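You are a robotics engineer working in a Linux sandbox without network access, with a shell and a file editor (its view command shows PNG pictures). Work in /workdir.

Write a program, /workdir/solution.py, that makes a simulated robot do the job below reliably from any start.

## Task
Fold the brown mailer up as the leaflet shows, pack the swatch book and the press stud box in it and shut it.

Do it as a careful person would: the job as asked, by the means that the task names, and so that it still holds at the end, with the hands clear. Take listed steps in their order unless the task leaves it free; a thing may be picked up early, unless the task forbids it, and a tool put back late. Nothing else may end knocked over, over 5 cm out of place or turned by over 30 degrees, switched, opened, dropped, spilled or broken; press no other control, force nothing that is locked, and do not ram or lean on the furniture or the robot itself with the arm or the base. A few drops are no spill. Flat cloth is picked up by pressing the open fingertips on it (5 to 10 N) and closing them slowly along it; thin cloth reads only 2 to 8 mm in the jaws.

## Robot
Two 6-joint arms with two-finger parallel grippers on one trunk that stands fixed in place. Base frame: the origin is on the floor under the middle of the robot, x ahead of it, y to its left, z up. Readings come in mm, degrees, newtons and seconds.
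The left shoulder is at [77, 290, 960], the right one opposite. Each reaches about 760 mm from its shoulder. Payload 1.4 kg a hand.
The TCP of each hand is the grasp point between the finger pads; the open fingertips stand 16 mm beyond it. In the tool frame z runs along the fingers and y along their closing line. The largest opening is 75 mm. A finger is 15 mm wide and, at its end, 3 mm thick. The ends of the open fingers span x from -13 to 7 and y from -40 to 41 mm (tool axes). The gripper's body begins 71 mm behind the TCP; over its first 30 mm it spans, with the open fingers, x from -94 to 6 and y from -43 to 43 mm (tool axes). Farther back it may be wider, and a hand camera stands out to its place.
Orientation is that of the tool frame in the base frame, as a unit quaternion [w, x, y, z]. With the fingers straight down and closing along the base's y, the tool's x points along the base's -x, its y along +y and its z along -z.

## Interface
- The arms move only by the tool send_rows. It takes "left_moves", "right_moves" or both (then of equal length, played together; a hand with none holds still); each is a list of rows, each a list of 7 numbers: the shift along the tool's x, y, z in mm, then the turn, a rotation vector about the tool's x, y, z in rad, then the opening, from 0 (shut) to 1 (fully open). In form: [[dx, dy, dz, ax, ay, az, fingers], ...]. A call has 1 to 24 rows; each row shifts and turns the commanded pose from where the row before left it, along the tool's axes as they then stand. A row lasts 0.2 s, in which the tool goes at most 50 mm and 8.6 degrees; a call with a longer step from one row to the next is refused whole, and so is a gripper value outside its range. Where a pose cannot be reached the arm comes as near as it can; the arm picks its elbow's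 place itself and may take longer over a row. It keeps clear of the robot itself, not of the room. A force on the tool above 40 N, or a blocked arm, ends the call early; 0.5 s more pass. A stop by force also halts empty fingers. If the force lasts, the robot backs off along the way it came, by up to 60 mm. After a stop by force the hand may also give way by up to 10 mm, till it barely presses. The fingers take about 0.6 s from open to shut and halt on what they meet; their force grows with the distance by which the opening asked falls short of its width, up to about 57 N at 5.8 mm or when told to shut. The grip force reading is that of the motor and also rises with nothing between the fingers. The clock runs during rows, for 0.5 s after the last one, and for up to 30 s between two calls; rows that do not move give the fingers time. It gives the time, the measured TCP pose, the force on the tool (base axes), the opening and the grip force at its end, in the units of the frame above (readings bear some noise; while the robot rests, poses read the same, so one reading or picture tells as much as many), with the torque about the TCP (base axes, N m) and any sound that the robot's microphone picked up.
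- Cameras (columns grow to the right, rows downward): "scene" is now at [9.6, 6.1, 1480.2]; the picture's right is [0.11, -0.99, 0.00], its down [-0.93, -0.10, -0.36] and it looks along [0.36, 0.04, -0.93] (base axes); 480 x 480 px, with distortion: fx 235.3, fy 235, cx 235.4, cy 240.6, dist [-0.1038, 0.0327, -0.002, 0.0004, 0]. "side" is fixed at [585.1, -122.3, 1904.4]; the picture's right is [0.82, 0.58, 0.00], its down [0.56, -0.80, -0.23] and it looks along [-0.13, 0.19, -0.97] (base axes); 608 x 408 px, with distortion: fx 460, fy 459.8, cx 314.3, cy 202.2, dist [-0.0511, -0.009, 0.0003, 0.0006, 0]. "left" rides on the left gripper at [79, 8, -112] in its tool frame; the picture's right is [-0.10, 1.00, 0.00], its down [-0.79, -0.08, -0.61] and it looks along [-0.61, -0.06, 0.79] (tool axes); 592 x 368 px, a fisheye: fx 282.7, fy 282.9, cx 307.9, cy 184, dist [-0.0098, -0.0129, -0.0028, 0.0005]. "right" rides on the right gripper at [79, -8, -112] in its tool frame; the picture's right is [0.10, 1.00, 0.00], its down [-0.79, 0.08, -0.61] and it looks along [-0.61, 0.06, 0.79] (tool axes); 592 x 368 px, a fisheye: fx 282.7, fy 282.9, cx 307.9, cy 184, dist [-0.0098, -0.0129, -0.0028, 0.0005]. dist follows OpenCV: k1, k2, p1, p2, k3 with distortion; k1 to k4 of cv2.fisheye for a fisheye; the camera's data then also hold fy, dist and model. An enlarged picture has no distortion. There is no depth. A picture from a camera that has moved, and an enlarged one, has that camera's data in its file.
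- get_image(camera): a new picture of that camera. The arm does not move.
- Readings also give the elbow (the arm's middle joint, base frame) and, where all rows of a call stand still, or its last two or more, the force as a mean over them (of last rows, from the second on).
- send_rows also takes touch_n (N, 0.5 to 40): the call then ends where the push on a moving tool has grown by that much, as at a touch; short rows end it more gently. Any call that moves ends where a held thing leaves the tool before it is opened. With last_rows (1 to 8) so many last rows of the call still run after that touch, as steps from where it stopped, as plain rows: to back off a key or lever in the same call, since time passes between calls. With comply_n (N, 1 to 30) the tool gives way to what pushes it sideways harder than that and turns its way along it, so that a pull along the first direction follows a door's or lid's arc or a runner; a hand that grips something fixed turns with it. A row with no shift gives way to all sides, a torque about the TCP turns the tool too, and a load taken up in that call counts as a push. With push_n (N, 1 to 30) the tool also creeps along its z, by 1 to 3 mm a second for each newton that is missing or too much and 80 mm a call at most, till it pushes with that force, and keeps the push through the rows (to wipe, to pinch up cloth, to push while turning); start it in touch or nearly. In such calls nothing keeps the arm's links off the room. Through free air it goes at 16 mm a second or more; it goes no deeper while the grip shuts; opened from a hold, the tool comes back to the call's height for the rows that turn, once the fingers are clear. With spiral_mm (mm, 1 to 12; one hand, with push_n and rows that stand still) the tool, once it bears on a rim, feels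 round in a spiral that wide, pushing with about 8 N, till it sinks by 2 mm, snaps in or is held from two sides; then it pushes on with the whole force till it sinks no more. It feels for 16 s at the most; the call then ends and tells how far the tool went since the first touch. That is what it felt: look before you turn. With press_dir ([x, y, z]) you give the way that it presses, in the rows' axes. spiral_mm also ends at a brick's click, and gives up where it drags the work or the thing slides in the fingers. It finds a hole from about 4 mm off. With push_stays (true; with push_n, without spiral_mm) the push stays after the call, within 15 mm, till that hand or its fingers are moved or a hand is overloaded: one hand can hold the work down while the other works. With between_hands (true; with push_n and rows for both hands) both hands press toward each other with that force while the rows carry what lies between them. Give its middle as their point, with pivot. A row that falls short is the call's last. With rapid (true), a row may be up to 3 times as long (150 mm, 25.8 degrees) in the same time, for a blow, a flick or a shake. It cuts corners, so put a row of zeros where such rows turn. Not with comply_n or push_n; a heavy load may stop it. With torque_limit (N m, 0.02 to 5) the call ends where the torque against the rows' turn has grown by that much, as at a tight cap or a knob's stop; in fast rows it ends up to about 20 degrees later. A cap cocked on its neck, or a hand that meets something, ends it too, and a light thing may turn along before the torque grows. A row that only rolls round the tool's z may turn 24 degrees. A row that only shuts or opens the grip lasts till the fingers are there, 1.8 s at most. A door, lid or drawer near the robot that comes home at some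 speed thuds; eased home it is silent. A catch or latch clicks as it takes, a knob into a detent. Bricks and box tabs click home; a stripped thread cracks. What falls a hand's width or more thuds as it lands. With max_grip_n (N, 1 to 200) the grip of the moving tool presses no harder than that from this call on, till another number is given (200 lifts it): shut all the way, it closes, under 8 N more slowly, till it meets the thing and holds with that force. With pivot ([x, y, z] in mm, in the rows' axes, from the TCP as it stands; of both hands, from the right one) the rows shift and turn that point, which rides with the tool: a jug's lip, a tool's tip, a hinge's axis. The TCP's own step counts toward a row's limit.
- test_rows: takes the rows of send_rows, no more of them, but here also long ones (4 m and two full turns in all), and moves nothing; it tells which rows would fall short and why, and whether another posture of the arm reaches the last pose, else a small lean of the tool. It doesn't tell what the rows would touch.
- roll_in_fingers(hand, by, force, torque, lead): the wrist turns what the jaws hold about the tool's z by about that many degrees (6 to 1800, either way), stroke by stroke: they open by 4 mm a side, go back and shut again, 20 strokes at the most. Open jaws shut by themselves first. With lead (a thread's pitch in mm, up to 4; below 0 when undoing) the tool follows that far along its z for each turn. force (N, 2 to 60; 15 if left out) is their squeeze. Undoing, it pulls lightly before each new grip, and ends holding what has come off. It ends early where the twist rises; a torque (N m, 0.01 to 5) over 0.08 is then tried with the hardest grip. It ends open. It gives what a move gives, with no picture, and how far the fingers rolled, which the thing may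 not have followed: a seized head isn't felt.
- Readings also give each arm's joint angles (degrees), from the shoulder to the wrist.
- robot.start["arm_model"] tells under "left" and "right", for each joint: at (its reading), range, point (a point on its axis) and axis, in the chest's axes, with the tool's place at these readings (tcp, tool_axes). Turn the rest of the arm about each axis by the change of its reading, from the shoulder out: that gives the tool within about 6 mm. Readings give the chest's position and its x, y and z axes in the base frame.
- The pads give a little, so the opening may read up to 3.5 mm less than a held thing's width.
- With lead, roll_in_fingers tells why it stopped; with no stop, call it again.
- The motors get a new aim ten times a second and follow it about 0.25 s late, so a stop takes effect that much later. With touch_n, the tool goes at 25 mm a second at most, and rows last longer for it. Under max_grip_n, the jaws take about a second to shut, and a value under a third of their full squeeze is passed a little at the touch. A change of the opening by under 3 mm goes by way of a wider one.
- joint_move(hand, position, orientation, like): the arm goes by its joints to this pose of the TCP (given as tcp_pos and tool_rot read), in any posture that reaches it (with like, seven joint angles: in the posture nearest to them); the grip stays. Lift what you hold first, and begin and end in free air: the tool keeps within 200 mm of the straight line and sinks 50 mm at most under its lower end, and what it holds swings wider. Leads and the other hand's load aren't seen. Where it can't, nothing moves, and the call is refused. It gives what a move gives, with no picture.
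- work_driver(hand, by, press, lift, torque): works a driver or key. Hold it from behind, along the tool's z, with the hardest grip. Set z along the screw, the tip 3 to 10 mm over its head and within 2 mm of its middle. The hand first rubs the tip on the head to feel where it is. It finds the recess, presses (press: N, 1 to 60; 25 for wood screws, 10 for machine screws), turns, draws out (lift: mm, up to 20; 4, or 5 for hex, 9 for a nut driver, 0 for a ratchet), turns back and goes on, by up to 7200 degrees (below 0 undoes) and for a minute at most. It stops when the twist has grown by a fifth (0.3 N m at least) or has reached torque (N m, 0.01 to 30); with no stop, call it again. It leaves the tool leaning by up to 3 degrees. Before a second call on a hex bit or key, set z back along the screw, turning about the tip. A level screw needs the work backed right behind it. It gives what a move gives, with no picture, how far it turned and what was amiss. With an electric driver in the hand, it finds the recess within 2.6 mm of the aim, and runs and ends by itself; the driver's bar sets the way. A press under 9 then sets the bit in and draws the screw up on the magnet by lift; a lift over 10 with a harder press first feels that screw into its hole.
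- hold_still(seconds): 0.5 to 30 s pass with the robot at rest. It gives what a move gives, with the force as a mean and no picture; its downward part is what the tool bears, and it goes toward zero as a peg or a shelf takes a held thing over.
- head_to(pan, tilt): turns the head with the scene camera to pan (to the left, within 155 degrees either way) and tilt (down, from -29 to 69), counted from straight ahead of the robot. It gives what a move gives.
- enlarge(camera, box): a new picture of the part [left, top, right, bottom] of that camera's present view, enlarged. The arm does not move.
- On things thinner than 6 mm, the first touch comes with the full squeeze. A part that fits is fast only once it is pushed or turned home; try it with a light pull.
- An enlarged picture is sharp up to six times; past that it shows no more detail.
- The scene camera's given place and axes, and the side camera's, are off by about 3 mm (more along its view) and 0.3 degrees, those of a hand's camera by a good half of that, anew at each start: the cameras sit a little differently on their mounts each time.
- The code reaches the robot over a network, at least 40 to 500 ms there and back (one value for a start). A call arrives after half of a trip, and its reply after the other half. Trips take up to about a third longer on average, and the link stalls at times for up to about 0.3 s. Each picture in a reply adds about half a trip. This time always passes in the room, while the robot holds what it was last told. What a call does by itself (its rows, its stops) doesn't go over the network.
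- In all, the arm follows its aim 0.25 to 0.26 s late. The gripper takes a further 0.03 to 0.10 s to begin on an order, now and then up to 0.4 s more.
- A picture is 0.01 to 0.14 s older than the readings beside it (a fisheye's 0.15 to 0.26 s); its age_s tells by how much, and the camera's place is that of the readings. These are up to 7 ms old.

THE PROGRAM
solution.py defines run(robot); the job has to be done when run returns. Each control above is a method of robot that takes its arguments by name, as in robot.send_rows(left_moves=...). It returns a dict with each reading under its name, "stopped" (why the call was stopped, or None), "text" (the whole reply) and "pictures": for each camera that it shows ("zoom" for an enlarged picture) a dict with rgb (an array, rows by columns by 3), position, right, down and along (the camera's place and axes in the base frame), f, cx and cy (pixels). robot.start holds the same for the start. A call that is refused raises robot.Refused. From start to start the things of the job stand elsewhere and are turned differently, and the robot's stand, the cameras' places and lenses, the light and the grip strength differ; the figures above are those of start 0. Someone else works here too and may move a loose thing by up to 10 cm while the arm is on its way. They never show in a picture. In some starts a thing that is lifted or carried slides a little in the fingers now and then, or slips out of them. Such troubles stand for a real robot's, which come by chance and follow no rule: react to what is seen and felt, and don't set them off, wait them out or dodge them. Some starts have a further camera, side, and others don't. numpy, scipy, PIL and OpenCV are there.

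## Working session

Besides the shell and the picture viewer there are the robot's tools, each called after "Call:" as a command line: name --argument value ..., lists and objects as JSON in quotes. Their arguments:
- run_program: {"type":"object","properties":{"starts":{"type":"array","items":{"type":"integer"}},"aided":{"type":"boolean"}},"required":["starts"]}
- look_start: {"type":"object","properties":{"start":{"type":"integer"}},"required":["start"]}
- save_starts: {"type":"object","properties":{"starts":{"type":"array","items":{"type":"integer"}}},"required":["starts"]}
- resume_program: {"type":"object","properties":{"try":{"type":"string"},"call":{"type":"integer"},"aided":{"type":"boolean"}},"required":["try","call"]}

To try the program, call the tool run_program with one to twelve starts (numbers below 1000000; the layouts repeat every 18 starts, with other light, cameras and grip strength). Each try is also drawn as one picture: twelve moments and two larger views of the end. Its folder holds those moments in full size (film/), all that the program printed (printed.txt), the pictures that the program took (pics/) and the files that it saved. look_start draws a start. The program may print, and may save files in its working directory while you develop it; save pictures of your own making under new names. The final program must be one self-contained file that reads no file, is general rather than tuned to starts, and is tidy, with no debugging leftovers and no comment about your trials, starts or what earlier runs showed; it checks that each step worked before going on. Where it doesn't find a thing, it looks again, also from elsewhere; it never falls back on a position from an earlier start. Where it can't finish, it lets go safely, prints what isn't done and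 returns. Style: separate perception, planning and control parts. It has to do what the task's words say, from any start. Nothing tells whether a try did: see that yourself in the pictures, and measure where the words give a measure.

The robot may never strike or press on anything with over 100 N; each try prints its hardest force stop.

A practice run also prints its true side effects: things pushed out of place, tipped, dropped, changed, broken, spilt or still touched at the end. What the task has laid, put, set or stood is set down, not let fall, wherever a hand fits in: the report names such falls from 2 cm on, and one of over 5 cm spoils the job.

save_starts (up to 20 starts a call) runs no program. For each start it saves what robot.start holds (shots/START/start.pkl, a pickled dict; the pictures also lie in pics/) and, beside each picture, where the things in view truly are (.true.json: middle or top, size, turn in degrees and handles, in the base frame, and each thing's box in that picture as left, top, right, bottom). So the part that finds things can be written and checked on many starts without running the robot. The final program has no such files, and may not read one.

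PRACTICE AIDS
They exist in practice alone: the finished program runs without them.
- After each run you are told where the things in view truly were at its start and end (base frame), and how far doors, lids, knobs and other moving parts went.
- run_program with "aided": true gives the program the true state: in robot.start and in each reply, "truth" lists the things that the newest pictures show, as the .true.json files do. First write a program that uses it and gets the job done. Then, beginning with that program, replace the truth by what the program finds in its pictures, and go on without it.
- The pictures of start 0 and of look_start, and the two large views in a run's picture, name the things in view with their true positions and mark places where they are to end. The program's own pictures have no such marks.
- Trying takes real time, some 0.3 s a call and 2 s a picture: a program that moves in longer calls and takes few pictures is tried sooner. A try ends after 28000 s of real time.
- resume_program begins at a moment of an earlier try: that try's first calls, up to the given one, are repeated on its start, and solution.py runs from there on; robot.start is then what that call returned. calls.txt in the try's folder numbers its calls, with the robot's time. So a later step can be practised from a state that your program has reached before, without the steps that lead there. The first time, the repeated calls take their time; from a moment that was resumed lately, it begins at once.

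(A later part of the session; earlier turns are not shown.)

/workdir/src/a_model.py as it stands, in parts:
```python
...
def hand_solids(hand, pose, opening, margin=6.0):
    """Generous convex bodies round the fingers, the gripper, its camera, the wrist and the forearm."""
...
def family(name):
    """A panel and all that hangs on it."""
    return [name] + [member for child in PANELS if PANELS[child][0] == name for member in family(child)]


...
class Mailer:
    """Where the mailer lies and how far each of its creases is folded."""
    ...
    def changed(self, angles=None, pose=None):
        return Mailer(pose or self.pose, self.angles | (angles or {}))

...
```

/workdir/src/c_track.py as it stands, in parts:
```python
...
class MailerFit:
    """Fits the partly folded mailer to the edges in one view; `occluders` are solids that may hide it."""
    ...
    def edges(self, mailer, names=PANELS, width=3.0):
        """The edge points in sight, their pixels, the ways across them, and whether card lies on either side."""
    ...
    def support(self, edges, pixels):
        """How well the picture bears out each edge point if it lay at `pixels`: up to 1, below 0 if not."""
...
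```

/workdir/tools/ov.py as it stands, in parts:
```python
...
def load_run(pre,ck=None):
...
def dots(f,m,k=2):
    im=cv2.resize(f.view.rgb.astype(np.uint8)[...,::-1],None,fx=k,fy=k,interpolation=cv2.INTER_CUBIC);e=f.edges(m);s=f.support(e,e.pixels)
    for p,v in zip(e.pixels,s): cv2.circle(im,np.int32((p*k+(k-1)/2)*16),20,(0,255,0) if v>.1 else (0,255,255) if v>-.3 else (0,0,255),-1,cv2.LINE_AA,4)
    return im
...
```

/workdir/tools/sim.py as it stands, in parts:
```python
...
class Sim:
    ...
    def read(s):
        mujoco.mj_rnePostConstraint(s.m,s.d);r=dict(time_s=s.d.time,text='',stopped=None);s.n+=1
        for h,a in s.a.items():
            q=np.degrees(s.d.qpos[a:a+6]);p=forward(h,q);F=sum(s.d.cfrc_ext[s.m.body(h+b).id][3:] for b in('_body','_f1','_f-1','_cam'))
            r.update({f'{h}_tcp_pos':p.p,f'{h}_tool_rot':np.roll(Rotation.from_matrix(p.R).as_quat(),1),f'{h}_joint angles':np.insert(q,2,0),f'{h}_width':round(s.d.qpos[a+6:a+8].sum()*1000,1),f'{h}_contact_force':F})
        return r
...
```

```bash
cd /workdir && cat src/b_see.py src/d_ctl.py
```

```text
# =============================================================================
# Perception
# =============================================================================

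class View:
    """A picture with its camera's model and pose."""

    def __init__(self, picture, pose=None):
        self.data = picture
        self.rgb = np.asarray(picture["rgb"], np.float32)
        if pose is None:
            axes = np.column_stack([picture["right"], picture["down"], picture["along"]])
            pose = Pose(picture["position"], Rotation.from_matrix(axes).as_matrix())
        self.pose = pose

    def project(self, points, pose=None):
        local = (pose or self.pose).inv()(points)
        x, y, z = local[..., 0], local[..., 1], local[..., 2]
        data = self.data
        if data.get("model") == "fisheye":
            r = np.hypot(x, y) + 1e-9
            t = np.minimum(np.arctan2(r, z), 1.5)
            k, t2 = data["dist"], t * t
            gain = t * (1 + t2 * (k[0] + t2 * (k[1] + t2 * (k[2] + t2 * k[3])))) / r
            x, y = x * gain, y * gain
        else:
            z = np.maximum(z, 1.0)
            x, y = x / z, y / z
            if data.get("dist") is not None:
                k1, k2, p1, p2, k3 = data["dist"]
                r2 = x * x + y * y
                gain = 1 + r2 * (k1 + r2 * (k2 + r2 * k3))
                x, y = (x * gain + 2 * p1 * x * y + p2 * (r2 + 2 * x * x),
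                        y * gain + p1 * (r2 + 2 * y * y) + 2 * p2 * x * y)
        return np.stack([x * data["f"] + data["cx"], y * data.get("fy", data["f"]) + data["cy"]], -1)

    def shows(self, pixels, border=3):
        rows, columns = self.rgb.shape[:2]
        return np.all((pixels >= border) & (pixels <= (columns - 1 - border, rows - 1 - border)), axis=-1)


def sample(image, pixels):
    pixels = pixels.astype(np.float32)
    return cv2.remap(image, pixels[..., 0], pixels[..., 1], cv2.INTER_LINEAR, borderMode=cv2.BORDER_REPLICATE)


def warmth(rgb):
    """High on brown card, near zero on grey, below zero on blue; shadows change it little."""
    return (rgb[..., 0] - rgb[..., 2]) / (rgb.mean(-1) + 12)


def redness(rgb):
    """Near zero on card and on grey, high on red-brown."""
    return (rgb[..., 0] - 2 * rgb[..., 1] + rgb[..., 2]) / (rgb.mean(-1) + 12)


def image_normals(view, points, normals, tangents, pose=None):
    """Pixels of edge points, and the unit directions across the edges in the picture."""
    pixels = view.project(points, pose)
    along = view.project(points + tangents, pose) - pixels
    across = unit(np.stack([along[:, 1], -along[:, 0]], 1))
    outward = ((view.project(points + normals, pose) - pixels) * across).sum(1)
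    return pixels, across * np.where(outward < 0, -1, 1)[:, None]


def card_edge_offsets(view, pixels, across, reach):
    """How far along `across` the card gives way to the table, and where that was found at all."""
    light = view.rgb.mean(-1)
    steps = np.arange(-reach - 3, reach + 3.01, 0.25)
    lines = pixels[:, None] + steps[None, :, None] * across[:, None]
    warm = sample(cv2.GaussianBlur(warmth(view.rgb), (0, 0), 0.7), lines)
    lit = sample(light, lines)
    plausible = (lit[:, :-24] > 35) & (lit[:, 24:] > 0.45 * lit[:, :-24]) & (warm[:, :-24] - warm[:, 24:] > 0.22)
    score = np.where(plausible, warm[:, 6:-18] - warm[:, 18:-6], 0)
    best = score.argmax(1)
    found = (score.max(1) > 0.13) & (best > 0) & (best < score.shape[1] - 1) & view.shows(pixels)
    rough = steps[best + 12]
    fine = rough[:, None] + np.arange(-3, 3.01, 0.5)
    colours = sample(view.rgb, pixels[:, None] + fine[..., None] * across[:, None])
    card, ground = colours[:, :2].mean(1), colours[:, -2:].mean(1)
    only_card = card - ground * ((card * ground).sum(1) / ((ground * ground).sum(1) + 1))[:, None]
    share = (colours * only_card[:, None]).sum(2) / ((card * only_card).sum(1) + 1e-3)[:, None]
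    return rough + np.clip((share[:, 2:-2].mean(1) - 0.5) * 4.5, -1, 1), found


def robust_step(jacobian, offsets, prior, x, reach):
    """One outlier-proof Gauss-Newton step toward measured edge offsets."""
    step = np.zeros(len(x))
    for i in range(8):
        left = offsets - jacobian @ step
        weight = 1 / (1 + (left / max(0.5, reach * 0.7 ** i / 2)) ** 2) ** 2
        information = jacobian.T @ (jacobian * weight[:, None])
        step = np.linalg.solve(information + prior, jacobian.T @ (weight * offsets) - prior @ x)
    return step, information, int((np.abs(offsets - jacobian @ step) < 0.8).sum())


def fit_blank(view, blank, spread, reaches):
    """Fits the flat blank's outline to a view.

    Returns the blank's pose, the information on its six nudges, and the count of edge points that agree.
    """
    flat, flat_normals = edge_samples(OUTLINE)
    faces_camera = ((blank.inv()(view.pose.p) - flat) * flat_normals).sum(1) > 0
    flat[:, 2] = np.where(faces_camera, 0.5, CARD)
    x = np.zeros(6)
    for reach in reaches:
        pose = blank.nudged(x)
        normals = flat_normals @ pose.R.T
        pixels, across = image_normals(view, pose(flat), normals, np.cross(EZ, normals))
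        offsets, found = card_edge_offsets(view, pixels, across, reach)
        jacobian = np.stack([((view.project(blank.nudged(x + 0.01 * e)(flat)) - pixels) * across).sum(1) / 0.01
                             for e in np.eye(6)], 1)
        prior = np.diag(1 / np.square(spread)) * (reach / 3) ** 2 * (2 if reach > 10 else 0.1)
        step, information, agreeing = robust_step(jacobian[found], offsets[found], prior, x, reach)
        x = x + step
    return blank.nudged(x), information, agreeing


def top_view(view, xs, ys, z):
    """The picture laid out on a level plane, rows along x and columns along y, and what of it is in view."""
    grid = np.stack(np.meshgrid(xs, ys, [z], indexing="ij"), -1)[:, :, 0]
    pixels = view.project(grid)
    return sample(view.rgb, pixels), view.shows(pixels)


def search_blank(view, cell=5.0):
    """The rough pose of the flat blank anywhere on the table, and how well it matches (1 is perfect)."""
    xs, ys = np.arange(-160, 1000, cell), np.arange(-760, 760, cell)
    rgb, shown = top_view(view, xs, ys, TABLE_Z)
    warm = warmth(rgb)
    middle = warm[np.ix_((xs > 280) & (xs < 720), np.abs(ys) < 400)]
    grey, brown = np.percentile(middle, (25, 93))
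    card = np.clip((warm - grey) / max(brown - grey, 0.25), 0, 1) * (redness(rgb) < 0.22) * shown
    half = int(330 / cell)
    best = (-1, None)
    for heading in range(-180, 180, 4):
        corners = OUTLINE @ rz(heading)[:2, :2].T / cell + half
        inside = cv2.fillPoly(np.zeros((2 * half + 1,) * 2, np.float32), [np.int32(corners[:, ::-1] * 16)], 1, shift=4)
        rim = cv2.dilate(inside, np.ones((9, 9))) - inside
        score = cv2.matchTemplate(card.astype(np.float32), inside / inside.sum() - rim / rim.sum(), cv2.TM_CCORR)
        row, column = np.unravel_index(score.argmax(), score.shape)
        if score[row, column] > best[0]:
            best = (score[row, column], on_table(xs[row + half], ys[column + half], heading))
    return best[1], best[0]


def fingertip_pixel(view, near):
    """The end of a dark fingertip against a plain bright ground, or None."""
    u0, v0 = np.round(near).astype(int) - (22, 18)
    patch = cv2.resize(view.rgb[v0:v0 + 36, u0:u0 + 44].mean(-1), None, fx=4, fy=4, interpolation=cv2.INTER_CUBIC)
    dark, bright = np.percentile(patch[-24:], 8), np.median(patch[:60])
    if bright < 1.8 * dark or np.percentile(patch[:20], 3) < 0.7 * bright:
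        return None
    labels = cv2.connectedComponents((patch < (dark + bright) / 2).astype(np.uint8))[1]
    v, u = np.nonzero(labels == np.bincount(labels[-1], minlength=2)[1:].argmax() + 1)
    if not len(v):
        return None
    return vec(u0 + (u[v < v.min() + 12].mean() + 0.5) / 4 - 0.5, v0 + v.min() / 4 - 0.5)


def fit_arm_errors(hand, shots, blank):
    """Calibrates an arm from (joint readings, slack, picture) shots of the flat blank, fingers shut.

    Returns the errors and the count of shots that agree with them.
    """
    errors = ArmErrors(hand)
    corner = vec(6.2, 0, 16)
    tips = [fingertip_pixel(view, view.project(corner))
            for view in (View(picture, errors.camera) for _, _, picture in shots)]
    tips = [tip for tip in tips if tip is not None]
    lens = View(shots[0][2])
    wobble = np.diag(np.square([0.5, 0.5, 0.4, 0.12, 0.12, 0.12]))
    sightings = {}

    def misfit(guess, i):
        in_camera, whiten = sightings[i]
        return whiten @ (guess.tool(*shots[i][:2]) @ guess.camera @ in_camera).minus(blank)

    def residuals(params):
        guess = ArmErrors(hand, params)
        parts = [(params - guess.EXPECTED) / guess.SPREAD] + [misfit(guess, i) for i in sightings]
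        if tips:
            parts.append((lens.project(corner, guess.camera) - np.median(tips, axis=0)) / 0.4)
        return np.concatenate(parts)

    for again in (False, True):
        for i, (q, slack, picture) in enumerate(shots):
            view = View(picture, errors.tool(q, slack) @ errors.camera)
            reaches = (8, 5, 3, 3) if again else (40, 30, 20, 12, 8, 5, 3, 3)
            seen, information, agreeing = fit_blank(view, blank, (25, 25, 15, 4, 4, 4), reaches)
            sightings.pop(i, None)
            if agreeing > 80:
                doubt = np.linalg.inv(information / 0.4 ** 2 + 1e-3 * np.eye(6)) + wobble
                sightings[i] = (view.pose.inv() @ seen, np.linalg.cholesky(np.linalg.inv(doubt)).T)
            if i == len(shots) - 1 or (not again and len(sightings) <= 2):
                errors = ArmErrors(hand, least_squares(residuals, errors.params, loss="soft_l1", f_scale=2.5,
                                                       x_scale=errors.SPREAD, ftol=1e-4).x)
    return errors, sum(np.linalg.norm(misfit(errors, i)) < 8 for i in sightings)


# =============================================================================
# Control
# =============================================================================

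JOINT_LAG = vec(0.2, 0.75, 0.35, 0.35, 0.35, 0.35)    # degrees by which friction holds a joint back
JOINT_SAG = vec(0, 0.2, 0, 0.1, 0, 0)
NO_FORCE = np.zeros(3)


class Aim:
    """What a hand is to do at one moment: its true pose, the force it exerts, its opening in mm."""

    def __init__(self, pose, force=NO_FORCE, opening=None):
        self.pose, self.force, self.opening = pose, np.asarray(force, float), opening

    def toward(self, other, share):
        turn = from_rotvec(to_rotvec(other.pose.R @ self.pose.R.T) * share)
        tip = self.pose(TIP) + (other.pose(TIP) - self.pose(TIP)) * share
        return Aim(tool_at(tip, turn @ self.pose.R), self.force + (other.force - self.force) * share, other.opening)


class Arm:
    """Turns aims into rows, making up for the arm's errors, softness and friction."""

    def __init__(self, hand, rig):
        self.hand, self.side, self.rig = hand, SIDE[hand], rig
        self.errors = ArmErrors(hand)
        self.way = np.zeros(6)
        self.command = self.read_pose()
        self.goal_joints = self.read_joints()
        self.aim = Aim(self.errors.tool(self.goal_joints), opening=self.width)

    def reading(self, name):
        return self.rig.readings[f"{self.hand}_{name}"]

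    def read_pose(self):
        return Pose(self.reading("tcp_pos"), Rotation.from_quat(np.roll(self.reading("tool_rot"), -1)).as_matrix())

    def read_joints(self):
        """Joint angles that agree with the TCP reading, which is the finer of the two."""
        by_joints = forward(self.hand, np.delete(self.reading("joint angles"), 2))
        pose = self.read_pose()
        return inverse(self.hand, pose.nudged(by_joints.minus(pose) * (0, 0, 0, 0.5, 0.5, 0.5)))[0]

    @property
    def width(self):
        return float(self.reading("width"))

    @property
    def force(self):
        """What the tool exerts."""
        readings = self.rig.readings
        return -vec(*readings.get(f"{self.hand}_mean force", readings[f"{self.hand}_contact_force"]))

    @property
    def pose(self):
        force = self.force
        return self.errors.tool(self.read_joints(), self.way[0], force if np.linalg.norm(force) > 2.5 else None)

    @property
    def tip(self):
        return self.pose(TIP)

    def command_for(self, aim):
        q, margin = self.errors.joints(aim.pose, aim.force)
        if margin < -3:
            raise Failure(f"the {self.hand} arm does not reach {aim.pose.p.round()}")
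        self.way = np.clip(self.way + (q - self.goal_joints) / 0.15, -1, 1)
        self.goal_joints = q
        self.aim = Aim(aim.pose, aim.force, self.aim.opening if aim.opening is None else aim.opening)
        q = q + JOINT_LAG * self.way - JOINT_SAG + SERVO_GIVE * push_torques(self.hand, q, aim.force)
        q = np.clip(q, JOINT_LOW + 1, JOINT_HIGH - 1)
        q[2] = max(q[2], 24.0)
        return forward(self.hand, q)

    def row_to(self, command):
        step = command.minus(self.command)
        row = [*(step[:3] @ self.command.R), *np.radians(step[3:] @ self.command.R), self.aim.opening / FULL_OPENING]
        self.command = command
        return [float(value) for value in row[:6]] + [float(np.clip(row[6], 0, 1))]


class Rig:
    """The robot: its two arms, its cameras and its latest readings."""

    def __init__(self, robot):
        self.robot = robot
        self.readings = robot.start
        self.left, self.right = Arm("left", self), Arm("right", self)
        self.arms = (self.left, self.right)
        self.heard = ""

    def call(self, name, **arguments):
        reply = getattr(self.robot, name)(**arguments)
        if "left_tcp_pos" in reply:
            self.readings = reply
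            self.heard += reply["text"]
        return reply

    def picture(self, camera):
        return self.call("get_image", camera=camera)["pictures"][camera]

    def play(self, paths, rest=0):
        """Plays one aim a row for each arm in `paths`, then `rest` still rows."""
        rows = {arm: [] for arm in paths}
        for i in range(max(map(len, paths.values())) + rest):
            ends = {arm: Aim(arm.command_for(path[min(i, len(path) - 1)])) for arm, path in paths.items()}
            steps = [ends[arm].pose.minus(arm.command) for arm in paths]
            parts = 1 + int(max(max(np.linalg.norm(s[:3]) / 46, np.linalg.norm(s[3:]) / 8.3) for s in steps))
            for arm in paths:
                start = Aim(arm.command)
                rows[arm] += [arm.row_to(start.toward(ends[arm], (k + 1) / parts).pose) for k in range(parts)]
        count = len(next(iter(rows.values())))
        for part in np.array_split(np.arange(count), (count + 23) // 24):
            reply = self.call("send_rows", **{f"{arm.hand}_moves": [rows[arm][i] for i in part] for arm in rows})
            if reply["stopped"]:
                raise Failure(f"a move was stopped: {reply['stopped']}")

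    def move(self, aims, speed=12.0, turn=5.0, rest=0):
        """Moves arms in step along straight lines through their lists of aims, at most `speed` mm a row."""
        paths = {arm: [] for arm in aims}
        last = {arm: arm.aim for arm in aims}
        for i in range(max(map(len, aims.values()))):
            ends = {arm: way[min(i, len(way) - 1)] for arm, way in aims.items()}
            count = 1 + int(max(max(np.linalg.norm(ends[arm].pose(TIP) - last[arm].pose(TIP)) / speed,
                                    np.linalg.norm(ends[arm].pose.minus(last[arm].pose)[3:]) / turn,
                                    np.linalg.norm(ends[arm].force - last[arm].force) / 2.5) for arm in aims))
            for arm in aims:
                paths[arm] += [last[arm].toward(ends[arm], (k + 1) / count) for k in range(count)]
            last = ends
        self.play(paths, rest)

    def swing(self, aims, rest=0):
        """Moves arms through free air to their aims, evenly in their joints."""
        ends = {arm: arm.errors.joints(aim.pose)[0] for arm, aim in aims.items()}
        count = 2 + int(max(max(np.abs(ends[arm] - arm.goal_joints).max() / 7,
                                np.linalg.norm(aims[arm].pose.p - arm.aim.pose.p) / 35) for arm in aims))
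        self.play({arm: [Aim(arm.errors.tool(q), opening=aim.opening)
                         for q in np.linspace(arm.goal_joints, ends[arm], count + 1)[1:-1]] + [aim]
                   for arm, aim in aims.items()}, rest)

    def rebase(self, arm):
        """Makes the robot's own commanded pose known again; the hand has to be in free air."""
        pose = arm.read_pose()
        self.call("joint_move", hand=arm.hand, position=pose.p.tolist(),
                  orientation=np.roll(Rotation.from_matrix(pose.R).as_quat(), 1).tolist(),
                  like=list(arm.reading("joint angles")))
        arm.command = pose
        arm.goal_joints = inverse(arm.hand, pose)[0]
        arm.aim = Aim(arm.errors.tool(arm.goal_joints), opening=arm.aim.opening)


class Job:
    def __init__(self, robot):
        self.rig = Rig(robot)
        self.left, self.right = self.rig.arms
        self.scene = None
        self.box = None

    def park(self, *arms):
        self.rig.swing({arm: Aim(tool_at((270, 390 * arm.side, 940), tool_axes(0)), opening=0) for arm in arms})

    def close_up(self, points):
        """An enlarged scene picture that holds the given points."""
        pixels = self.scene.project(points)
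        middle = (pixels.min(0) + pixels.max(0)) / 2
        half = max(np.ptp(pixels, axis=0).max() / 2, 38)
        box = np.clip(np.r_[middle - half, middle + half], 0, self.scene.rgb.shape[0] - 1)
        reply = self.rig.call("enlarge", camera="scene", box=[int(v) for v in box])
        return View(reply["pictures"]["zoom"], self.scene.pose)

    def survey(self):
        self.rig.call("head_to", pan=0, tilt=60)
        self.park(*self.rig.arms)
        for arm in self.rig.arms:
            self.rig.rebase(arm)
        self.scene = View(self.rig.picture("scene"))
        rough, score = search_blank(self.scene)
        view = self.close_up(rough(np.c_[OUTLINE, np.zeros(len(OUTLINE))]))
        level = fit_blank(view, rough, (20, 20, 0.01, 0.001, 0.001, 5), (20, 10, 5, 3))[0]
        seen, _, agreeing = fit_blank(view, level, (5, 5, 5, 0.3, 0.3, 1), (3, 3))
        self.box = on_table(*seen.p[:2], seen.heading)
        self.scene.pose = self.box @ seen.inv() @ self.scene.pose

    def calibrate(self, arm):
        shots = []
        target = self.box((40, 20 * arm.side, 0))
        azimuth = atan2(*(target - arm_base(arm.hand))[1::-1])
        for roll, lean, toward, distance in ((-90, 25, 0, 290), (-55, 30, -90, 270), (-20, 0, 0, 250), (0, 30, 0, 330),
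                                             (30, 30, 90, 280), (60, 15, 180, 250), (95, 25, 30, 300), (90, 15, -90, 240)):
            R = tool_axes(azimuth + roll * arm.side, lean, azimuth + toward * arm.side)
            pose = tool_at(target, R, arm.errors.camera((0, 0, distance)))
            pose = pose.shifted(EZ * max(0, TABLE_Z + 75 - pose.p[2]))
            if arm.errors.joints(pose)[1] > 4:
                self.rig.swing({arm: Aim(pose, opening=0)}, rest=2)
                shots.append((arm.read_joints(), arm.way[0], self.rig.picture(arm.hand)))
        arm.errors, agreeing = fit_arm_errors(arm.hand, shots, self.box)
        arm.aim.pose = arm.errors.tool(arm.goal_joints)
        say('cal', len(shots), agreeing, arm.errors.params)
        self.park(arm)
```

```bash
cd /workdir && cat src/x_ch.py src/y_exp.py src/z_dev.py exp/e21.py tools/ov.py tools/build.py tools/last.sh tools/lib.py; ls /tmp/*.py
```

```text
# ---- choreography draft ----
ANG={}
WALL={-1:'front',1:'back'}
def lift_ear(job,Wk,w):
    X=84*w if w<0 else 77;E=tool_axes(0,-6,-90);at=(0,-3,16);e=vec(X,155.2,0);P=3
    sw(job,Wk,A(e+11*EY+70*EZ,E,g=0,at=at))
    go(job,Wk,A(e+8*EY+8*EZ,E,at=at))
    go(job,Wk,A(e+6*EY,E,(0,0,-1),at=at),A(e,E,(0,-1.5,-1.5),at=at),A(e,E,(0,-P,-1.5),at=at),speed=4,rest=2)
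    go(job,Wk,*[A(crease('left front ear',t)(e),rx(t*(.6 if w<0 else .3))@E,rx(t)@vec(0,-P,ip(t,0,0,8,1,16,1,24,.7)),at=at) for t in range(4,37,4)],speed=6,turn=5,rest=1);where(job,Wk,'ear')
    p=Wk.aim.pose;job.rig.move({Wk:[Aim(p),Aim(p.shifted(job.box.R@EY*Wk.side*20+30*EZ))]})
def pinch_raise(job,Wk,w,top=35):
    E=tool_axes(0,52,-90);top=top+3*w;low=(0,18,16);n=WALL[w]
    sw(job,Wk,A((92*w,185,50),E,g=30,at=low));go(job,Wk,A((92*w,170,10),E,at=low));go(job,Wk,A((92*w,165,1),E,at=low),A((92*w,144,1),E,at=low),speed=6)
    grip=A(crease('left front ear',38)((104*w,124,1.4)),E)
    go(job,Wk,grip,speed=6);go(job,Wk,Aim(grip.pose,opening=0),rest=4);where(job,Wk,'pinch')
    def at(t,f): T=crease(n,t);return Aim(T@grip.pose,T.R@EZ*f)
    go(job,Wk,*[at(t,2.5+w*.7) for t in np.arange(4,top+1,4)],turn=6,rest=3);where(job,Wk,'up');peek(job,'up',(90*w,100*Wk.side,20),150)
    go(job,Wk,at(top*.7,0),at(top*.45,0));p=at(top*.45,0).pose
    go(job,Wk,Aim(p,opening=20),rest=2);go(job,Wk,Aim(p@Pose((0,0,-55))))
    go(job,Wk,A((82*w,146,45),E,g=0,at=(0,3,16)));go(job,Wk,A((82*w,146,3),E,(0,0,-1.5),at=(0,3,16)),speed=8,rest=8);peek(job,'flat',(90*w,100*Wk.side,20),150);go(job,Wk,A((88*w,175,55),E))
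    ANG[n]=14
def bend_front(job,Wk):
    def f(th,r,lean,F=(0,0,0)): T=crease('front',th);return A(T((-59-r,45,-2)),tool_axes(-90,lean,0),T.R@vec(*F),0)
    go(job,Wk,A((-115,170,80),tool_axes(-35,20,-70),g=0),A((-135,70,60),tool_axes(-90,8,0)),speed=25,turn=7)
    go(job,Wk,A((-132,45,2),tool_axes(-90,15,0)),A((-117,45,2),tool_axes(-90,22,0),(2,0,0)));ANG['front']=0
    go(job,Wk,*[f(t,ip(t,10,56,50,52,120,52,140,48),ip(t,10,22,50,30,90,30,140,10),(ip(t,10,2.5,50,0,115,0,140,2),0,ip(t,10,0,40,2.5,80,3.5,95,4.5,130,5,140,8))) for t in [*range(10,81,10),*range(90,141,5)]],speed=10)
    W(job,Wk,'F',15);peek(job,'F140',(-40,0,20),170)
    go(job,Wk,*[f(t,50,20) for t in range(130,65,-15)],A((-85,70,110),tool_axes(-70,20,0)),speed=15);ANG['front']=80
def rod(th,Y=62,F=0):
    sk=ip(th,30,35,100,8);T=crease('back',th)
    return A(T((59+ip(th,20,205,60,190),Y,-6)),tool_axes(sk,ip(th,10,62,35,78),sk-90),T.R@EZ*F,0)
def bend_back(job,Wk):
    sw(job,Wk,rod(28,170));go(job,Wk,rod(5,120),speed=20);ANG['back']=0;go(job,Wk,rod(3,110),rod(3,75),rod(12,60))
    go(job,Wk,*[rod(t,ip(t,30,58,70,42),ip(t,15,0,40,1.1)) for t in range(25,146,10)],speed=22)
    W(job,Wk,'B',1);peek(job,'B140',(0,0,50),230);W(job,Wk,'B',19);peek(job,'B140',(0,0,50),230)
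    go(job,Wk,*[rod(t,50) for t in range(140,69,-10)],rod(68,170),speed=30);ANG['back']=77
def sweep_ear(job,Wk,w):
    n=f'left {WALL[w]} ear';E=ry(-18*(w>0))@tool_axes(85,35,-95);phi=ANG[WALL[w]]
    def at(e,F=0,r=41):
        T=folded(n,{WALL[w]:phi+ip(e,-10,0,10,6,90,0,140,-3),n:e});return A(T((w*83,100+r,-ip(e,0,3,90,6,140,6))),E,T.R@EZ*F,0)
    sw(job,Wk,A((92*w,185,70),E,g=0));go(job,Wk,A((92*w,175,22),E),A((92*w,141,22),E),speed=15)
    go(job,Wk,*[at(e,ip(e,0,0,10,1)) for e in range(0,146,12)],speed=9,rest=6);where(job,Wk,'ear');peek(job,'ear',(0,100*Wk.side,30),130,'scene')
    go(job,Wk,*[at(e) for e in (125,105,85,65)],A((45*w,175,35),E),speed=15);ANG[f'{Wk.hand} {WALL[w]} ear']=80
def walk_under(job,Wk):
    fa=(6,-31.5,16);fb=(6,31.5,16);mid=(6,0,16);e=234.5
    def O(yaw,roll,lean): return rz(-yaw)@ry(-roll)@tool_axes(90,lean,-90)
    sw(job,Wk,A((31.5,e+12,60),O(12,-2,-4),g=60,at=fa));go(job,Wk,A((31.5,e+9,8),O(12,-2,-4),at=fa))
    go(job,Wk,A((31.5,e+8,0),O(12,-2,-4),(0,0,-1),at=fa),A((31.5,e,0),O(12,-2,-4),(0,-1.5,-1.5),at=fa),A((31.5,e,0),O(12,-2,-4),(0,-3,-1.5),at=fa),speed=4,rest=2);where(job,Wk,'touch')
    go(job,Wk,A((31.5,e,13),O(12,11,-4),(0,-3,.3),at=fa),A((31.5,e,13),O(0,11,-4),(0,-3,.3),at=fa),A((-31.5,e,1),O(-6,11,-4),(0,-3,.3),at=fb),
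       A((-31.5,e-6,10),O(-6,0,30),(0,-3,.5),at=fb),A((0,e-8,10),O(0,0,30),(0,-1,.5),at=mid),speed=3,turn=4)
    def arc(th,F=0,P=0): T=crease('left outer',th);return A(T((0,103.3+ip(th,10,122,40,118,65,108),ip(th,10,-6,50,0))),O(0,0,40),T.R@vec(0,-P,F),at=mid)
    go(job,Wk,*[arc(t,.8,ip(t,20,1.2,45,0)) for t in range(10,71,10)],speed=10,rest=2);where(job,Wk,'outer');peek(job,'outer',(0,100*Wk.side,30),130,'scene')
    go(job,Wk,*[arc(t) for t in (55,40,25)],A((0,245,50),O(0,0,30),at=mid),speed=15);ANG[f'{Wk.hand} outer']=30
def ear_pt(n,phi,r,e,ea): w=-1 if n=='front' else 1;k=f'left {n} ear';return folded(k,{n:phi,k:ea})((w*(59+r),100+e,1.4))
def press_ears(job,arm):
    E=tool_axes(90,46,-90);at=(-26,0,-4);W=('front','back')
    def aim(phi,F,e,ear,dz=0,tilt=0):
        P=[ear_pt(n,p,ip(e,29,57.5,55.2,43),e,ear) for n,p in zip(W,phi)]
        return A((P[0]+P[1])/2+dz*EZ,ry(tilt-atan2(P[1][2]-P[0][2],P[1][0]-P[0][0]))@E,(0,-.1*F,-F),P[1][0]-P[0][0]-11,at)
    for attempt in range(1):
        p0=vec(*[ANG[n] for n in W]);e=next((e for e in range(38,52) if aim(p0,0,e,74).opening<75),52);p1=vec(90,90);say('e',e)
        sw(job,arm,aim(p0,0,e,74,45));go(job,arm,aim(p0,0,e,74,5));go(job,arm,aim(p0,4,e,74),speed=3,rest=1)
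        go(job,arm,*[aim(p0+(p1-p0)*u,4+7*u,e,74+8*u) for u in np.linspace(0,1,8)[1:]],rest=3);box=job.box
        for k in range(3):
            where(job,arm,'up');ANG.update(front=88,back=88);track(job,F=(65,98),B=(65,98));p=vec(*[ANG[n] for n in W])
            if p.min()>86.5: return
            if p.min()<76: break
            p1=p1+.8*np.clip(90-p,-3,8);now=job.box;job.box=box;go(job,arm,aim(p1,11,e,82,0,.8*(p1[0]-p1[1])),speed=1.5,turn=3,rest=3);job.box=now
        unhold(job,arm,60);track(job,F=(55,95),B=(55,95))
    raise Failure('ears')
HF=tool_axes(-25,50,-115);HS=tool_axes(0,35,-90);HI=rx(-18)@tool_axes(0,25,0)

def hold_inside(job,arm,f=17): sw(job,arm,A((-10,150,115),rx(-25)@tool_axes(30,20,0),g=0));sw(job,arm,A((0,15,105),HI,g=0));hold(job,arm,0,8,f,HI)
def leave_inside(job,arm): unhold(job,arm,105);sw(job,arm,A((-10,170,115),rx(-25)@tool_axes(30,20,0),g=0))
def roll_aim(o,t,i,F=(0,0,0),r=44,off=1.5,roll=15,g=None,X=-3):
    T=folded('left inner',{'left outer':o,'left top':t,'left inner':i});p=T((X,171+r,-off))
    if g is None: g=56 if t<89 else min(56,(105.5-p[1])/cos(roll))
    return A(p,rx(-roll)@tool_axes(0,33,0),F,g,at=(0,-g/2,14))
def roll_over(job,Wk):
    E=tool_axes(0,33,0);P=(0,100*Wk.side,30)
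    sw(job,Wk,roll_aim(30,0,0,r=105,roll=15));go(job,Wk,roll_aim(10,0,0,r=80,roll=15));go(job,Wk,roll_aim(12,0,0,r=62,off=5,roll=15))
    go(job,Wk,*[roll_aim(o,3,0,rx(o)@EZ*ip(o,35,0,70,.8),r=ip(o,30,50,70,42),off=ip(o,30,15,70,4),roll=ip(o,50,30,90,18)) for o in range(30,91,10)],*[roll_aim(90,t,0,rx(90+t)@EZ*2.2,off=3,r=ip(t,0,44,90,38)) for t in range(15,91,15)],speed=10,rest=3);where(job,Wk,'t90');peek(job,'t90',P,130,'scene')
    go(job,Wk,*[roll_aim(90,90,i,(0,0,-3),r=ip(i,40,36,70,42,90,46),off=0,roll=ip(i,30,15,80,0)) for i in range(10,71,10)],speed=5,rest=3);where(job,Wk,'i');peek(job,'i70',P,130,'scene');peek(job,'h',cam=Wk.hand)
    go(job,Wk,roll_aim(90,90,80,(0,0,-3),r=44,off=0,roll=0),roll_aim(90,90,88,(0,0,-5),r=46,off=0,roll=0),A((-3,100,15),E,(0,0,-8),g=7),speed=2,rest=5);where(job,Wk,'pinch');peek(job,'pinch',P,130,'scene')
    go(job,Wk,A((-3,100,20),E),A((-3,100,20),E,g=40),rest=3);go(job,Wk,A((-20,100,110),E));sw(job,Wk,A((0,230,120),tool_axes(0,10,0)));peek(job,'end',(0,50*Wk.side,30),130,'scene')


# ---- experiment helpers ----
MIRROR=np.diag([1.,-1,1])
def A(p,Rm,f=(0,0,0),g=None,at=TIP): return Aim(tool_at(p,Rm,vec(*at)),vec(*f),g)
def placed(job,arm,a):
    M=np.diag([1.,arm.side,1])
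    return Aim(job.box@Pose(M@a.pose.p,M@a.pose.R@M),job.box.R@M@a.force,a.opening)
def go(job,arm,*aims,**k): job.rig.move({arm:[placed(job,arm,a) for a in aims]},**k)
def sw(job,arm,a): job.rig.swing({arm:placed(job,arm,a)})
def W(job,arm,l='',t=.5): job.rig.call('hold_still',seconds=t);where(job,arm,l)
def ip(x,*pairs): return np.interp(x,pairs[::2],pairs[1::2])
def refit(job,guess):
    if DRY: job.box=guess;return
    view=job.close_up(guess(np.c_[OUTLINE,np.zeros(len(OUTLINE))]))
    b,_,n=fit_blank(view,guess,(20,20,.01,.001,.001,5),(30,20,10,5,3,3));job.box=on_table(*b.p[:2],b.heading);say('box',job.box.p,job.box.heading,n)
def hold(job,arm,x,y,f=26,H=tool_axes(-105,35,-105),g=0):
    sw(job,arm,A((x,y,75),H,g=g));go(job,arm,A((x,y,14),H));go(job,arm,A((x,y,7),H),A((x,y,7),H,(0,0,-f)),speed=4)
def unhold(job,arm,h=70):
    p=arm.aim.pose;job.rig.move({arm:[Aim(p),Aim(p.shifted(h*EZ))]})
def brace(job,arm,f): job.rig.move({arm:[Aim(arm.aim.pose,job.box.R@(vec(*f)*(1,arm.side,1)))]})
def track(job,**ranges):
    ranges={LONG[k]:v for k,v in ranges.items()};g=Mailer(job.box,ANG);P=g.corners();px=job.scene.project(P);c=(px.min(0)+px.max(0))/2;h=np.ptp(px,axis=0).max()/2+10
    r=job.rig.call('enlarge',camera='scene',box=[int(v) for v in np.r_[c-h,c+h]])
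    f=MailerFit(View(r['pictures']['zoom'],job.scene.pose),[s for a in job.rig.arms for s in hand_solids(a.hand,a.pose,a.width)])
    m=f.follow(g,ranges);job.box=on_table(*m.pose.p[:2],m.pose.heading);ANG.update(m.angles);job.ang=dict(ANG);T={};e=''
    for t in r.get('truth') or []:
        if t['name']=='brown mailer': e=job.box.minus(on_table(t['centre'][0]+2.8,t['centre'][1]-2,t['yaw']+90))[[0,1,5]].round()
        if 'moves' in t: T[ABBR[t['name'][13:]]]=t['now']
    say('[%d] track'%job.rig.robot.n,job.box.p[:2],job.box.heading,e,'%.2f/%d'%f.agreement(m),' '.join(f"{k}={m[n]:.0f}"+(f"({T[k]:.0f})" if k in T and abs(T[k]-m[n])>2 else '') for k,n in LONG.items() if max(abs(m[n]),abs(T.get(k,0)))>2.5))
    cv2.imwrite('pk_%03d_track.jpg'%job.rig.robot.n,r['pictures']['zoom']['rgb'][...,::-1])
LONG={(n[0].upper()+''.join(w[0] for w in n.split()[1:]) if ' ' in n else {'front':'F','back':'B'}.get(n,n)):n for n in PANELS if n!='floor'}

# ---- development harness ----
import pickle, base64, zlib, traceback, sys, io
np.set_printoptions(precision=1, suppress=True, linewidth=200, legacy='1.25')
DRY=False;_OUT=None;_SEEN=set()
def say(*a):
    print(*[round(float(x),2) if isinstance(x,(float,np.floating)) else x for x in a],file=_OUT,flush=True)
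class Spy:
    def __init__(s,robot,n): s._r=robot;s.start=robot.start;s.Refused=robot.Refused;s.n=n;s.log=[];s.keys=set(robot.start)|{'taken','truth','left_mean force','right_mean force'}
    def __getattr__(s,name):
        def f(**k):
            s.n+=1
            r=getattr(s._r,name)(**k)
            s.log.append((s.n,name,k,{a:b for a,b in r.items()}))
            ex={a:r[a] for a in r if a not in s.keys and 'allow a turn' not in a and 'of its own' not in a}
            odd=[l for l in r['text'].split('\n') if ':' not in l and name not in('enlarge','get_image')]
            if ex or r['stopped'] or odd: say('  #',s.n,name,r['stopped'],ex,odd)
            return r
        return f
class _P(pickle.Pickler):
    def persistent_id(s,o):
        if isinstance(o,Spy): return 'robot'
        if isinstance(o,type) and globals().get(o.__name__) is o and o.__name__!='Rotation': return o.__name__
        if isinstance(o,np.ndarray) and o.size>50000: return o.shape
def dumps(o): b=io.BytesIO();_P(b).dump(o);return b.getvalue()
def loads(b,spy=None):
    class U(pickle.Unpickler):
        def persistent_load(s,i): return spy if i=='robot' else np.zeros(i,'f') if isinstance(i,tuple) else globals()[i]
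    return U(io.BytesIO(b)).load()
def checkpoint(job,name):
    job.ang=dict(ANG);n=job.rig.robot.n;open(f'ck_{name}.pkl','wb').write(pickle.dumps((n,dumps(job))));say('== CK',name,'call',n,'t',job.rig.readings['time_s'])
ABBR={'front wall':'F','back wall':'B','lid':'lid','tuck flap':'tuck'}
for _n in('left','right'):
    for _a,_b in(('front ear','fe'),('back ear','be'),('outer wall','o'),('wall top','t'),('inner wall','i'),('lid wing','w')): ABBR[_n+' '+_a]=_n[0].upper()+_b
def peek(job,label,pt=(30,0,30),half=170,cam='side'):
    """enlarged picture of a fixed camera, prints true state if aided"""
    if cam=='scene': v=job.scene
    elif cam=='side': v=job._side
    if cam in SIDE: r=job.rig.call('get_image',camera=cam)
    else:
        if v is None: return
        P=job.box(pt);c=v.project(P);b=half*v.data['f']/v.pose.inv()(P)[2];H,W=v.rgb.shape[:2]
        r=job.rig.call('enlarge',camera=cam,box=[int(x) for x in np.clip(np.r_[c-b,c+b],0,[W,H,W,H])])
    a={};s=''
    for t in r.get('truth') or []:
        if 'moves' in t: a[ABBR[t['name'][13:]]]=t['now']
        if t['name']=='brown mailer': s=f"box d{job.box.inv()(t['centre']).round()} a{wrap(t['yaw']+90-job.box.heading):.0f} t{t['tilt']}"
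    say('[%d]'%job.rig.robot.n,label,s,' '.join(f'{k}={v:.0f}' for k,v in sorted(a.items()) if abs(v)>.9))
    im=list(r['pictures'].values())[0]['rgb'];cv2.imwrite('pk_%03d_%s.jpg'%(job.rig.robot.n,label.replace(' ','_')),im[...,::-1])
    return a
def where(job,arm,label=''):
    b=job.box;say('   ',arm.hand[0],label,'tip',b.inv()(arm.tip),'err',(arm.tip-arm.aim.pose(TIP))@b.R,'F',arm.force@b.R,'w',arm.width)
def run(robot):
    global _OUT
    _OUT=open('out.txt','w');spy=Spy(robot,0)
    try:
        if STATE:
            spy.n,b=pickle.loads(zlib.decompress(base64.b64decode(STATE)));job=loads(b,spy)
            if 'left_tcp_pos' in robot.start: job.rig.readings=robot.start
            ANG.update(getattr(job,'ang',{}))
            spy.keys|=set(job.rig.readings)
        else:
            job=Job(spy);p=robot.start['pictures'].get('side');job._side=View(p) if p else None
        experiment(job)
    except Exception:
        say(traceback.format_exc()[-900:])
    pickle.dump([(n,a,k,{x:({c:{u:w for u,w in p.items() if u!='rgb'} for c,p in y.items()} if x=='pictures' else y) for x,y in r.items()}) for n,a,k,r in spy.log],open('log.pkl','wb'))
def experiment(job):
    rig=job.rig;L,R=rig.arms;FB=dict(F=(55,95),B=(55,95))
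    hold(job,L,25,25,15,HF)
    lift_ear(job,R,-1);pinch_raise(job,R,-1);brace(job,L,(-2.5,0,-13));bend_front(job,R)
    unhold(job,L);hold(job,L,10,15,17,rx(-25)@tool_axes(0,15,0));sw(job,R,A((60,190,90),tool_axes(0,20,-90)));track(job,F=(50,95));checkpoint(job,'F')
    lift_ear(job,R,1);pinch_raise(job,R,1,40)
    unhold(job,L,100);hold(job,L,0,176,18,tool_axes(90,33,-90),72);track(job,B=(0,30));checkpoint(job,'B0');bend_back(job,R);track(job,B=(50,95));checkpoint(job,'B')
    unhold(job,L);hold_inside(job,L)
    for w in(1,-1): sweep_ear(job,R,w)
    leave_inside(job,L);hold_inside(job,R);track(job,**FB)
    for w in(1,-1): sweep_ear(job,L,w)
    track(job,**FB);checkpoint(job,'E')
    walk_under(job,L);leave_inside(job,R);track(job,Lo=(0,50),**FB);checkpoint(job,'O')
    press_ears(job,R);checkpoint(job,'P')
    roll_over(job,L)
    unhold(job,R,60);ANG.update({LONG[k]:90 for k in 'Lo Lt Li Lfe Lbe'.split()});track(job,**FB);checkpoint(job,'L')
"""helpers to load a run's pictures with arm state and truth"""
exec(open('/workdir/tools/lib.py').read())
def load_run(pre,ck=None):
    d=glob.glob(f'/workdir/runs/{pre}*')[0];log=pickle.load(open(d+'/log.pkl','rb'))
    f=f'{d}/ck_{ck}.pkl' if ck else sorted(glob.glob(d+'/ck_*.pkl'))[0];job=loads(pickle.load(open(f,'rb'))[1]);out={};rd=None;ang={};box=None
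    for n,name,k,r in log:
        if 'left_tcp_pos' in r: rd=r
        for t in r.get('truth') or []:
            if 'moves' in t: ang[LONG[ABBR[t['name'][13:]]]]=t['now']
            if t['name']=='brown mailer': box=on_table(t['centre'][0]+2.8,t['centre'][1]-2,t['yaw']+90)
        F=glob.glob(d+'/pk_%03d_*'%n)
        if F:
            cam,p=list(r['pictures'].items())[0];p=dict(p,rgb=cv2.imread(F[0])[...,::-1]);job.rig.readings=rd or job.rig.readings
            hands={a.hand:(a.pose,a.width) for a in job.rig.arms}
            pose=job.scene.pose if cam=='zoom' else hands[cam][0]@getattr(job,cam).errors.camera
            if k['camera']!='side' and rd: out[n]=dict(view=View(p,pose),hands=hands,ang=dict(ang),box=box,cam=cam,file=F[0])
    return job,out
def draw(im,view,P,c,k=2,closed=True):
    P=np.array(P,float);Q=np.roll(P,-1,0)
    for a,b in list(zip(P,Q))[:len(P)-(not closed)]: cv2.polylines(im,[np.int32((view.project(np.linspace(a,b,8))*k+(k-1)/2)*16)],False,c,1,cv2.LINE_AA,4)
def overlay(view,box,ang,hands={},k=2):
    im=cv2.resize(view.rgb.astype(np.uint8)[...,::-1],None,fx=k,fy=k,interpolation=cv2.INTER_CUBIC)
    for n,(_,_,_,poly) in PANELS.items(): draw(im,view,(box@folded(n,ang))(np.c_[poly,0*poly[:,0]+1.45]),(0,255,0),k)
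    for p,g in hands.values():
        for s in(1,-1): draw(im,view,p([(6,s*g/2,-55),(6,s*g/2,16),(-6,s*g/2,16),(-80,s*g/2,-55)]),(0,0,255),k,False)
    return im
def dots(f,m,k=2):
    im=cv2.resize(f.view.rgb.astype(np.uint8)[...,::-1],None,fx=k,fy=k,interpolation=cv2.INTER_CUBIC);e=f.edges(m);s=f.support(e,e.pixels)
    for p,v in zip(e.pixels,s): cv2.circle(im,np.int32((p*k+(k-1)/2)*16),20,(0,255,0) if v>.1 else (0,255,255) if v>-.3 else (0,0,255),-1,cv2.LINE_AA,4)
    return im
SH={v:k for k,v in LONG.items()}
#!/usr/bin/env python3
"""build.py exp_file [run ckname]  -> solution.py (dev build)"""
import sys,glob,zlib,base64,pickle
src=''.join(open(f).read() for f in sorted(glob.glob('/workdir/src/[a-z]_*.py')))
st=''
if len(sys.argv)>2:
    run=glob.glob(f'/workdir/runs/{sys.argv[2]}*')[0];b=open(f'{run}/ck_{sys.argv[3]}.pkl','rb').read();print('resume',run.split('/')[-1],'call',pickle.loads(b)[0]);st=base64.b64encode(zlib.compress(b)).decode()
code=src+f'\nSTATE="{st}"\n'+open(sys.argv[1]).read()
compile(code,'solution.py','exec');open('/workdir/solution.py','w').write(code)
#!/bin/bash
# last.sh [cols scale [filter]] : print out.txt of newest run and montage its peeks
cd /workdir; R=$(ls -dt runs/*|head -1); echo $R $(date +%T); sed 's/  */ /g' $R/out.txt
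F=$(ls $R/pk_*.jpg 2>/dev/null | grep -E "${3:-.}"); [ -n "$F" ] && tools/mont.py pics/m.png ${1:-4} ${2:-0.6} $F
import sys,glob,pickle,json
exec(''.join(open(f).read() for f in sorted(glob.glob('/workdir/src/[a-z]_*.py'))))
/tmp/c1.py
/tmp/o1.py
/tmp/o2.py
/tmp/o3.py
/tmp/s0.py
/tmp/s1.py
/tmp/s2.py
/tmp/s3.py
/tmp/tv.py
```

```bash
cd /workdir && cat > /tmp/o4.py <<'E'
exec(open('/workdir/tools/ov.py').read())
job,D=load_run('032');ims=[]
for n in (128,173,180,182):
    d=D[n];T=Mailer(d['box'],d['ang'])
    f=MailerFit(d['view'],[s for h,(p,w) in d['hands'].items() for s in hand_solids(h,p,w)])
    ims.append(dots(f,T))
    print(n,round(T['front']),end=': ')
    for a in range(62,96,2):
        e=f.edges(T.changed({'front':a}),family('front'));print(f"{a}:{f.support(e,e.pixels)@e.weight:.0f}/{len(e.points)}",end=' ')
    print()
h=min(i.shape[0] for i in ims);ims=[cv2.resize(i,(700,700),interpolation=cv2.INTER_AREA) for i in ims]
cv2.imwrite('pics/m.png',np.vstack([np.hstack(ims[:2]),np.hstack(ims[2:])]))
E
python3 /tmp/o4.py
```

```text
128 83: 62:-73/159 64:-5/159 66:22/163 68:92/197 70:42/191 72:55/191 74:51/191 76:45/191 78:49/191 80:65/191 82:94/191 84:73/191 86:62/191 88:37/191 90:34/191 92:30/191 94:26/191 
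173 71: 62:-11/177 64:28/163 66:43/166 68:81/215 70:56/210 72:78/210 74:65/233 76:49/233 78:44/231 80:40/229 82:34/229 84:31/227 86:31/225 88:32/225 90:31/220 92:30/216 94:28/212 
180 89: 62:-31/159 64:2/153 66:29/157 68:61/204 70:33/198 72:40/197 74:40/205 76:36/218 78:34/214 80:34/212 82:36/210 84:39/208 86:51/204 88:64/204 90:65/200 92:65/193 94:49/190 
182 83: 62:-30/177 64:6/163 66:34/166 68:63/215 70:37/210 72:44/210 74:44/233 76:44/233 78:47/231 80:60/229 82:73/229 84:73/227 86:65/225 88:52/225 90:47/222 92:42/216 94:37/212 
```

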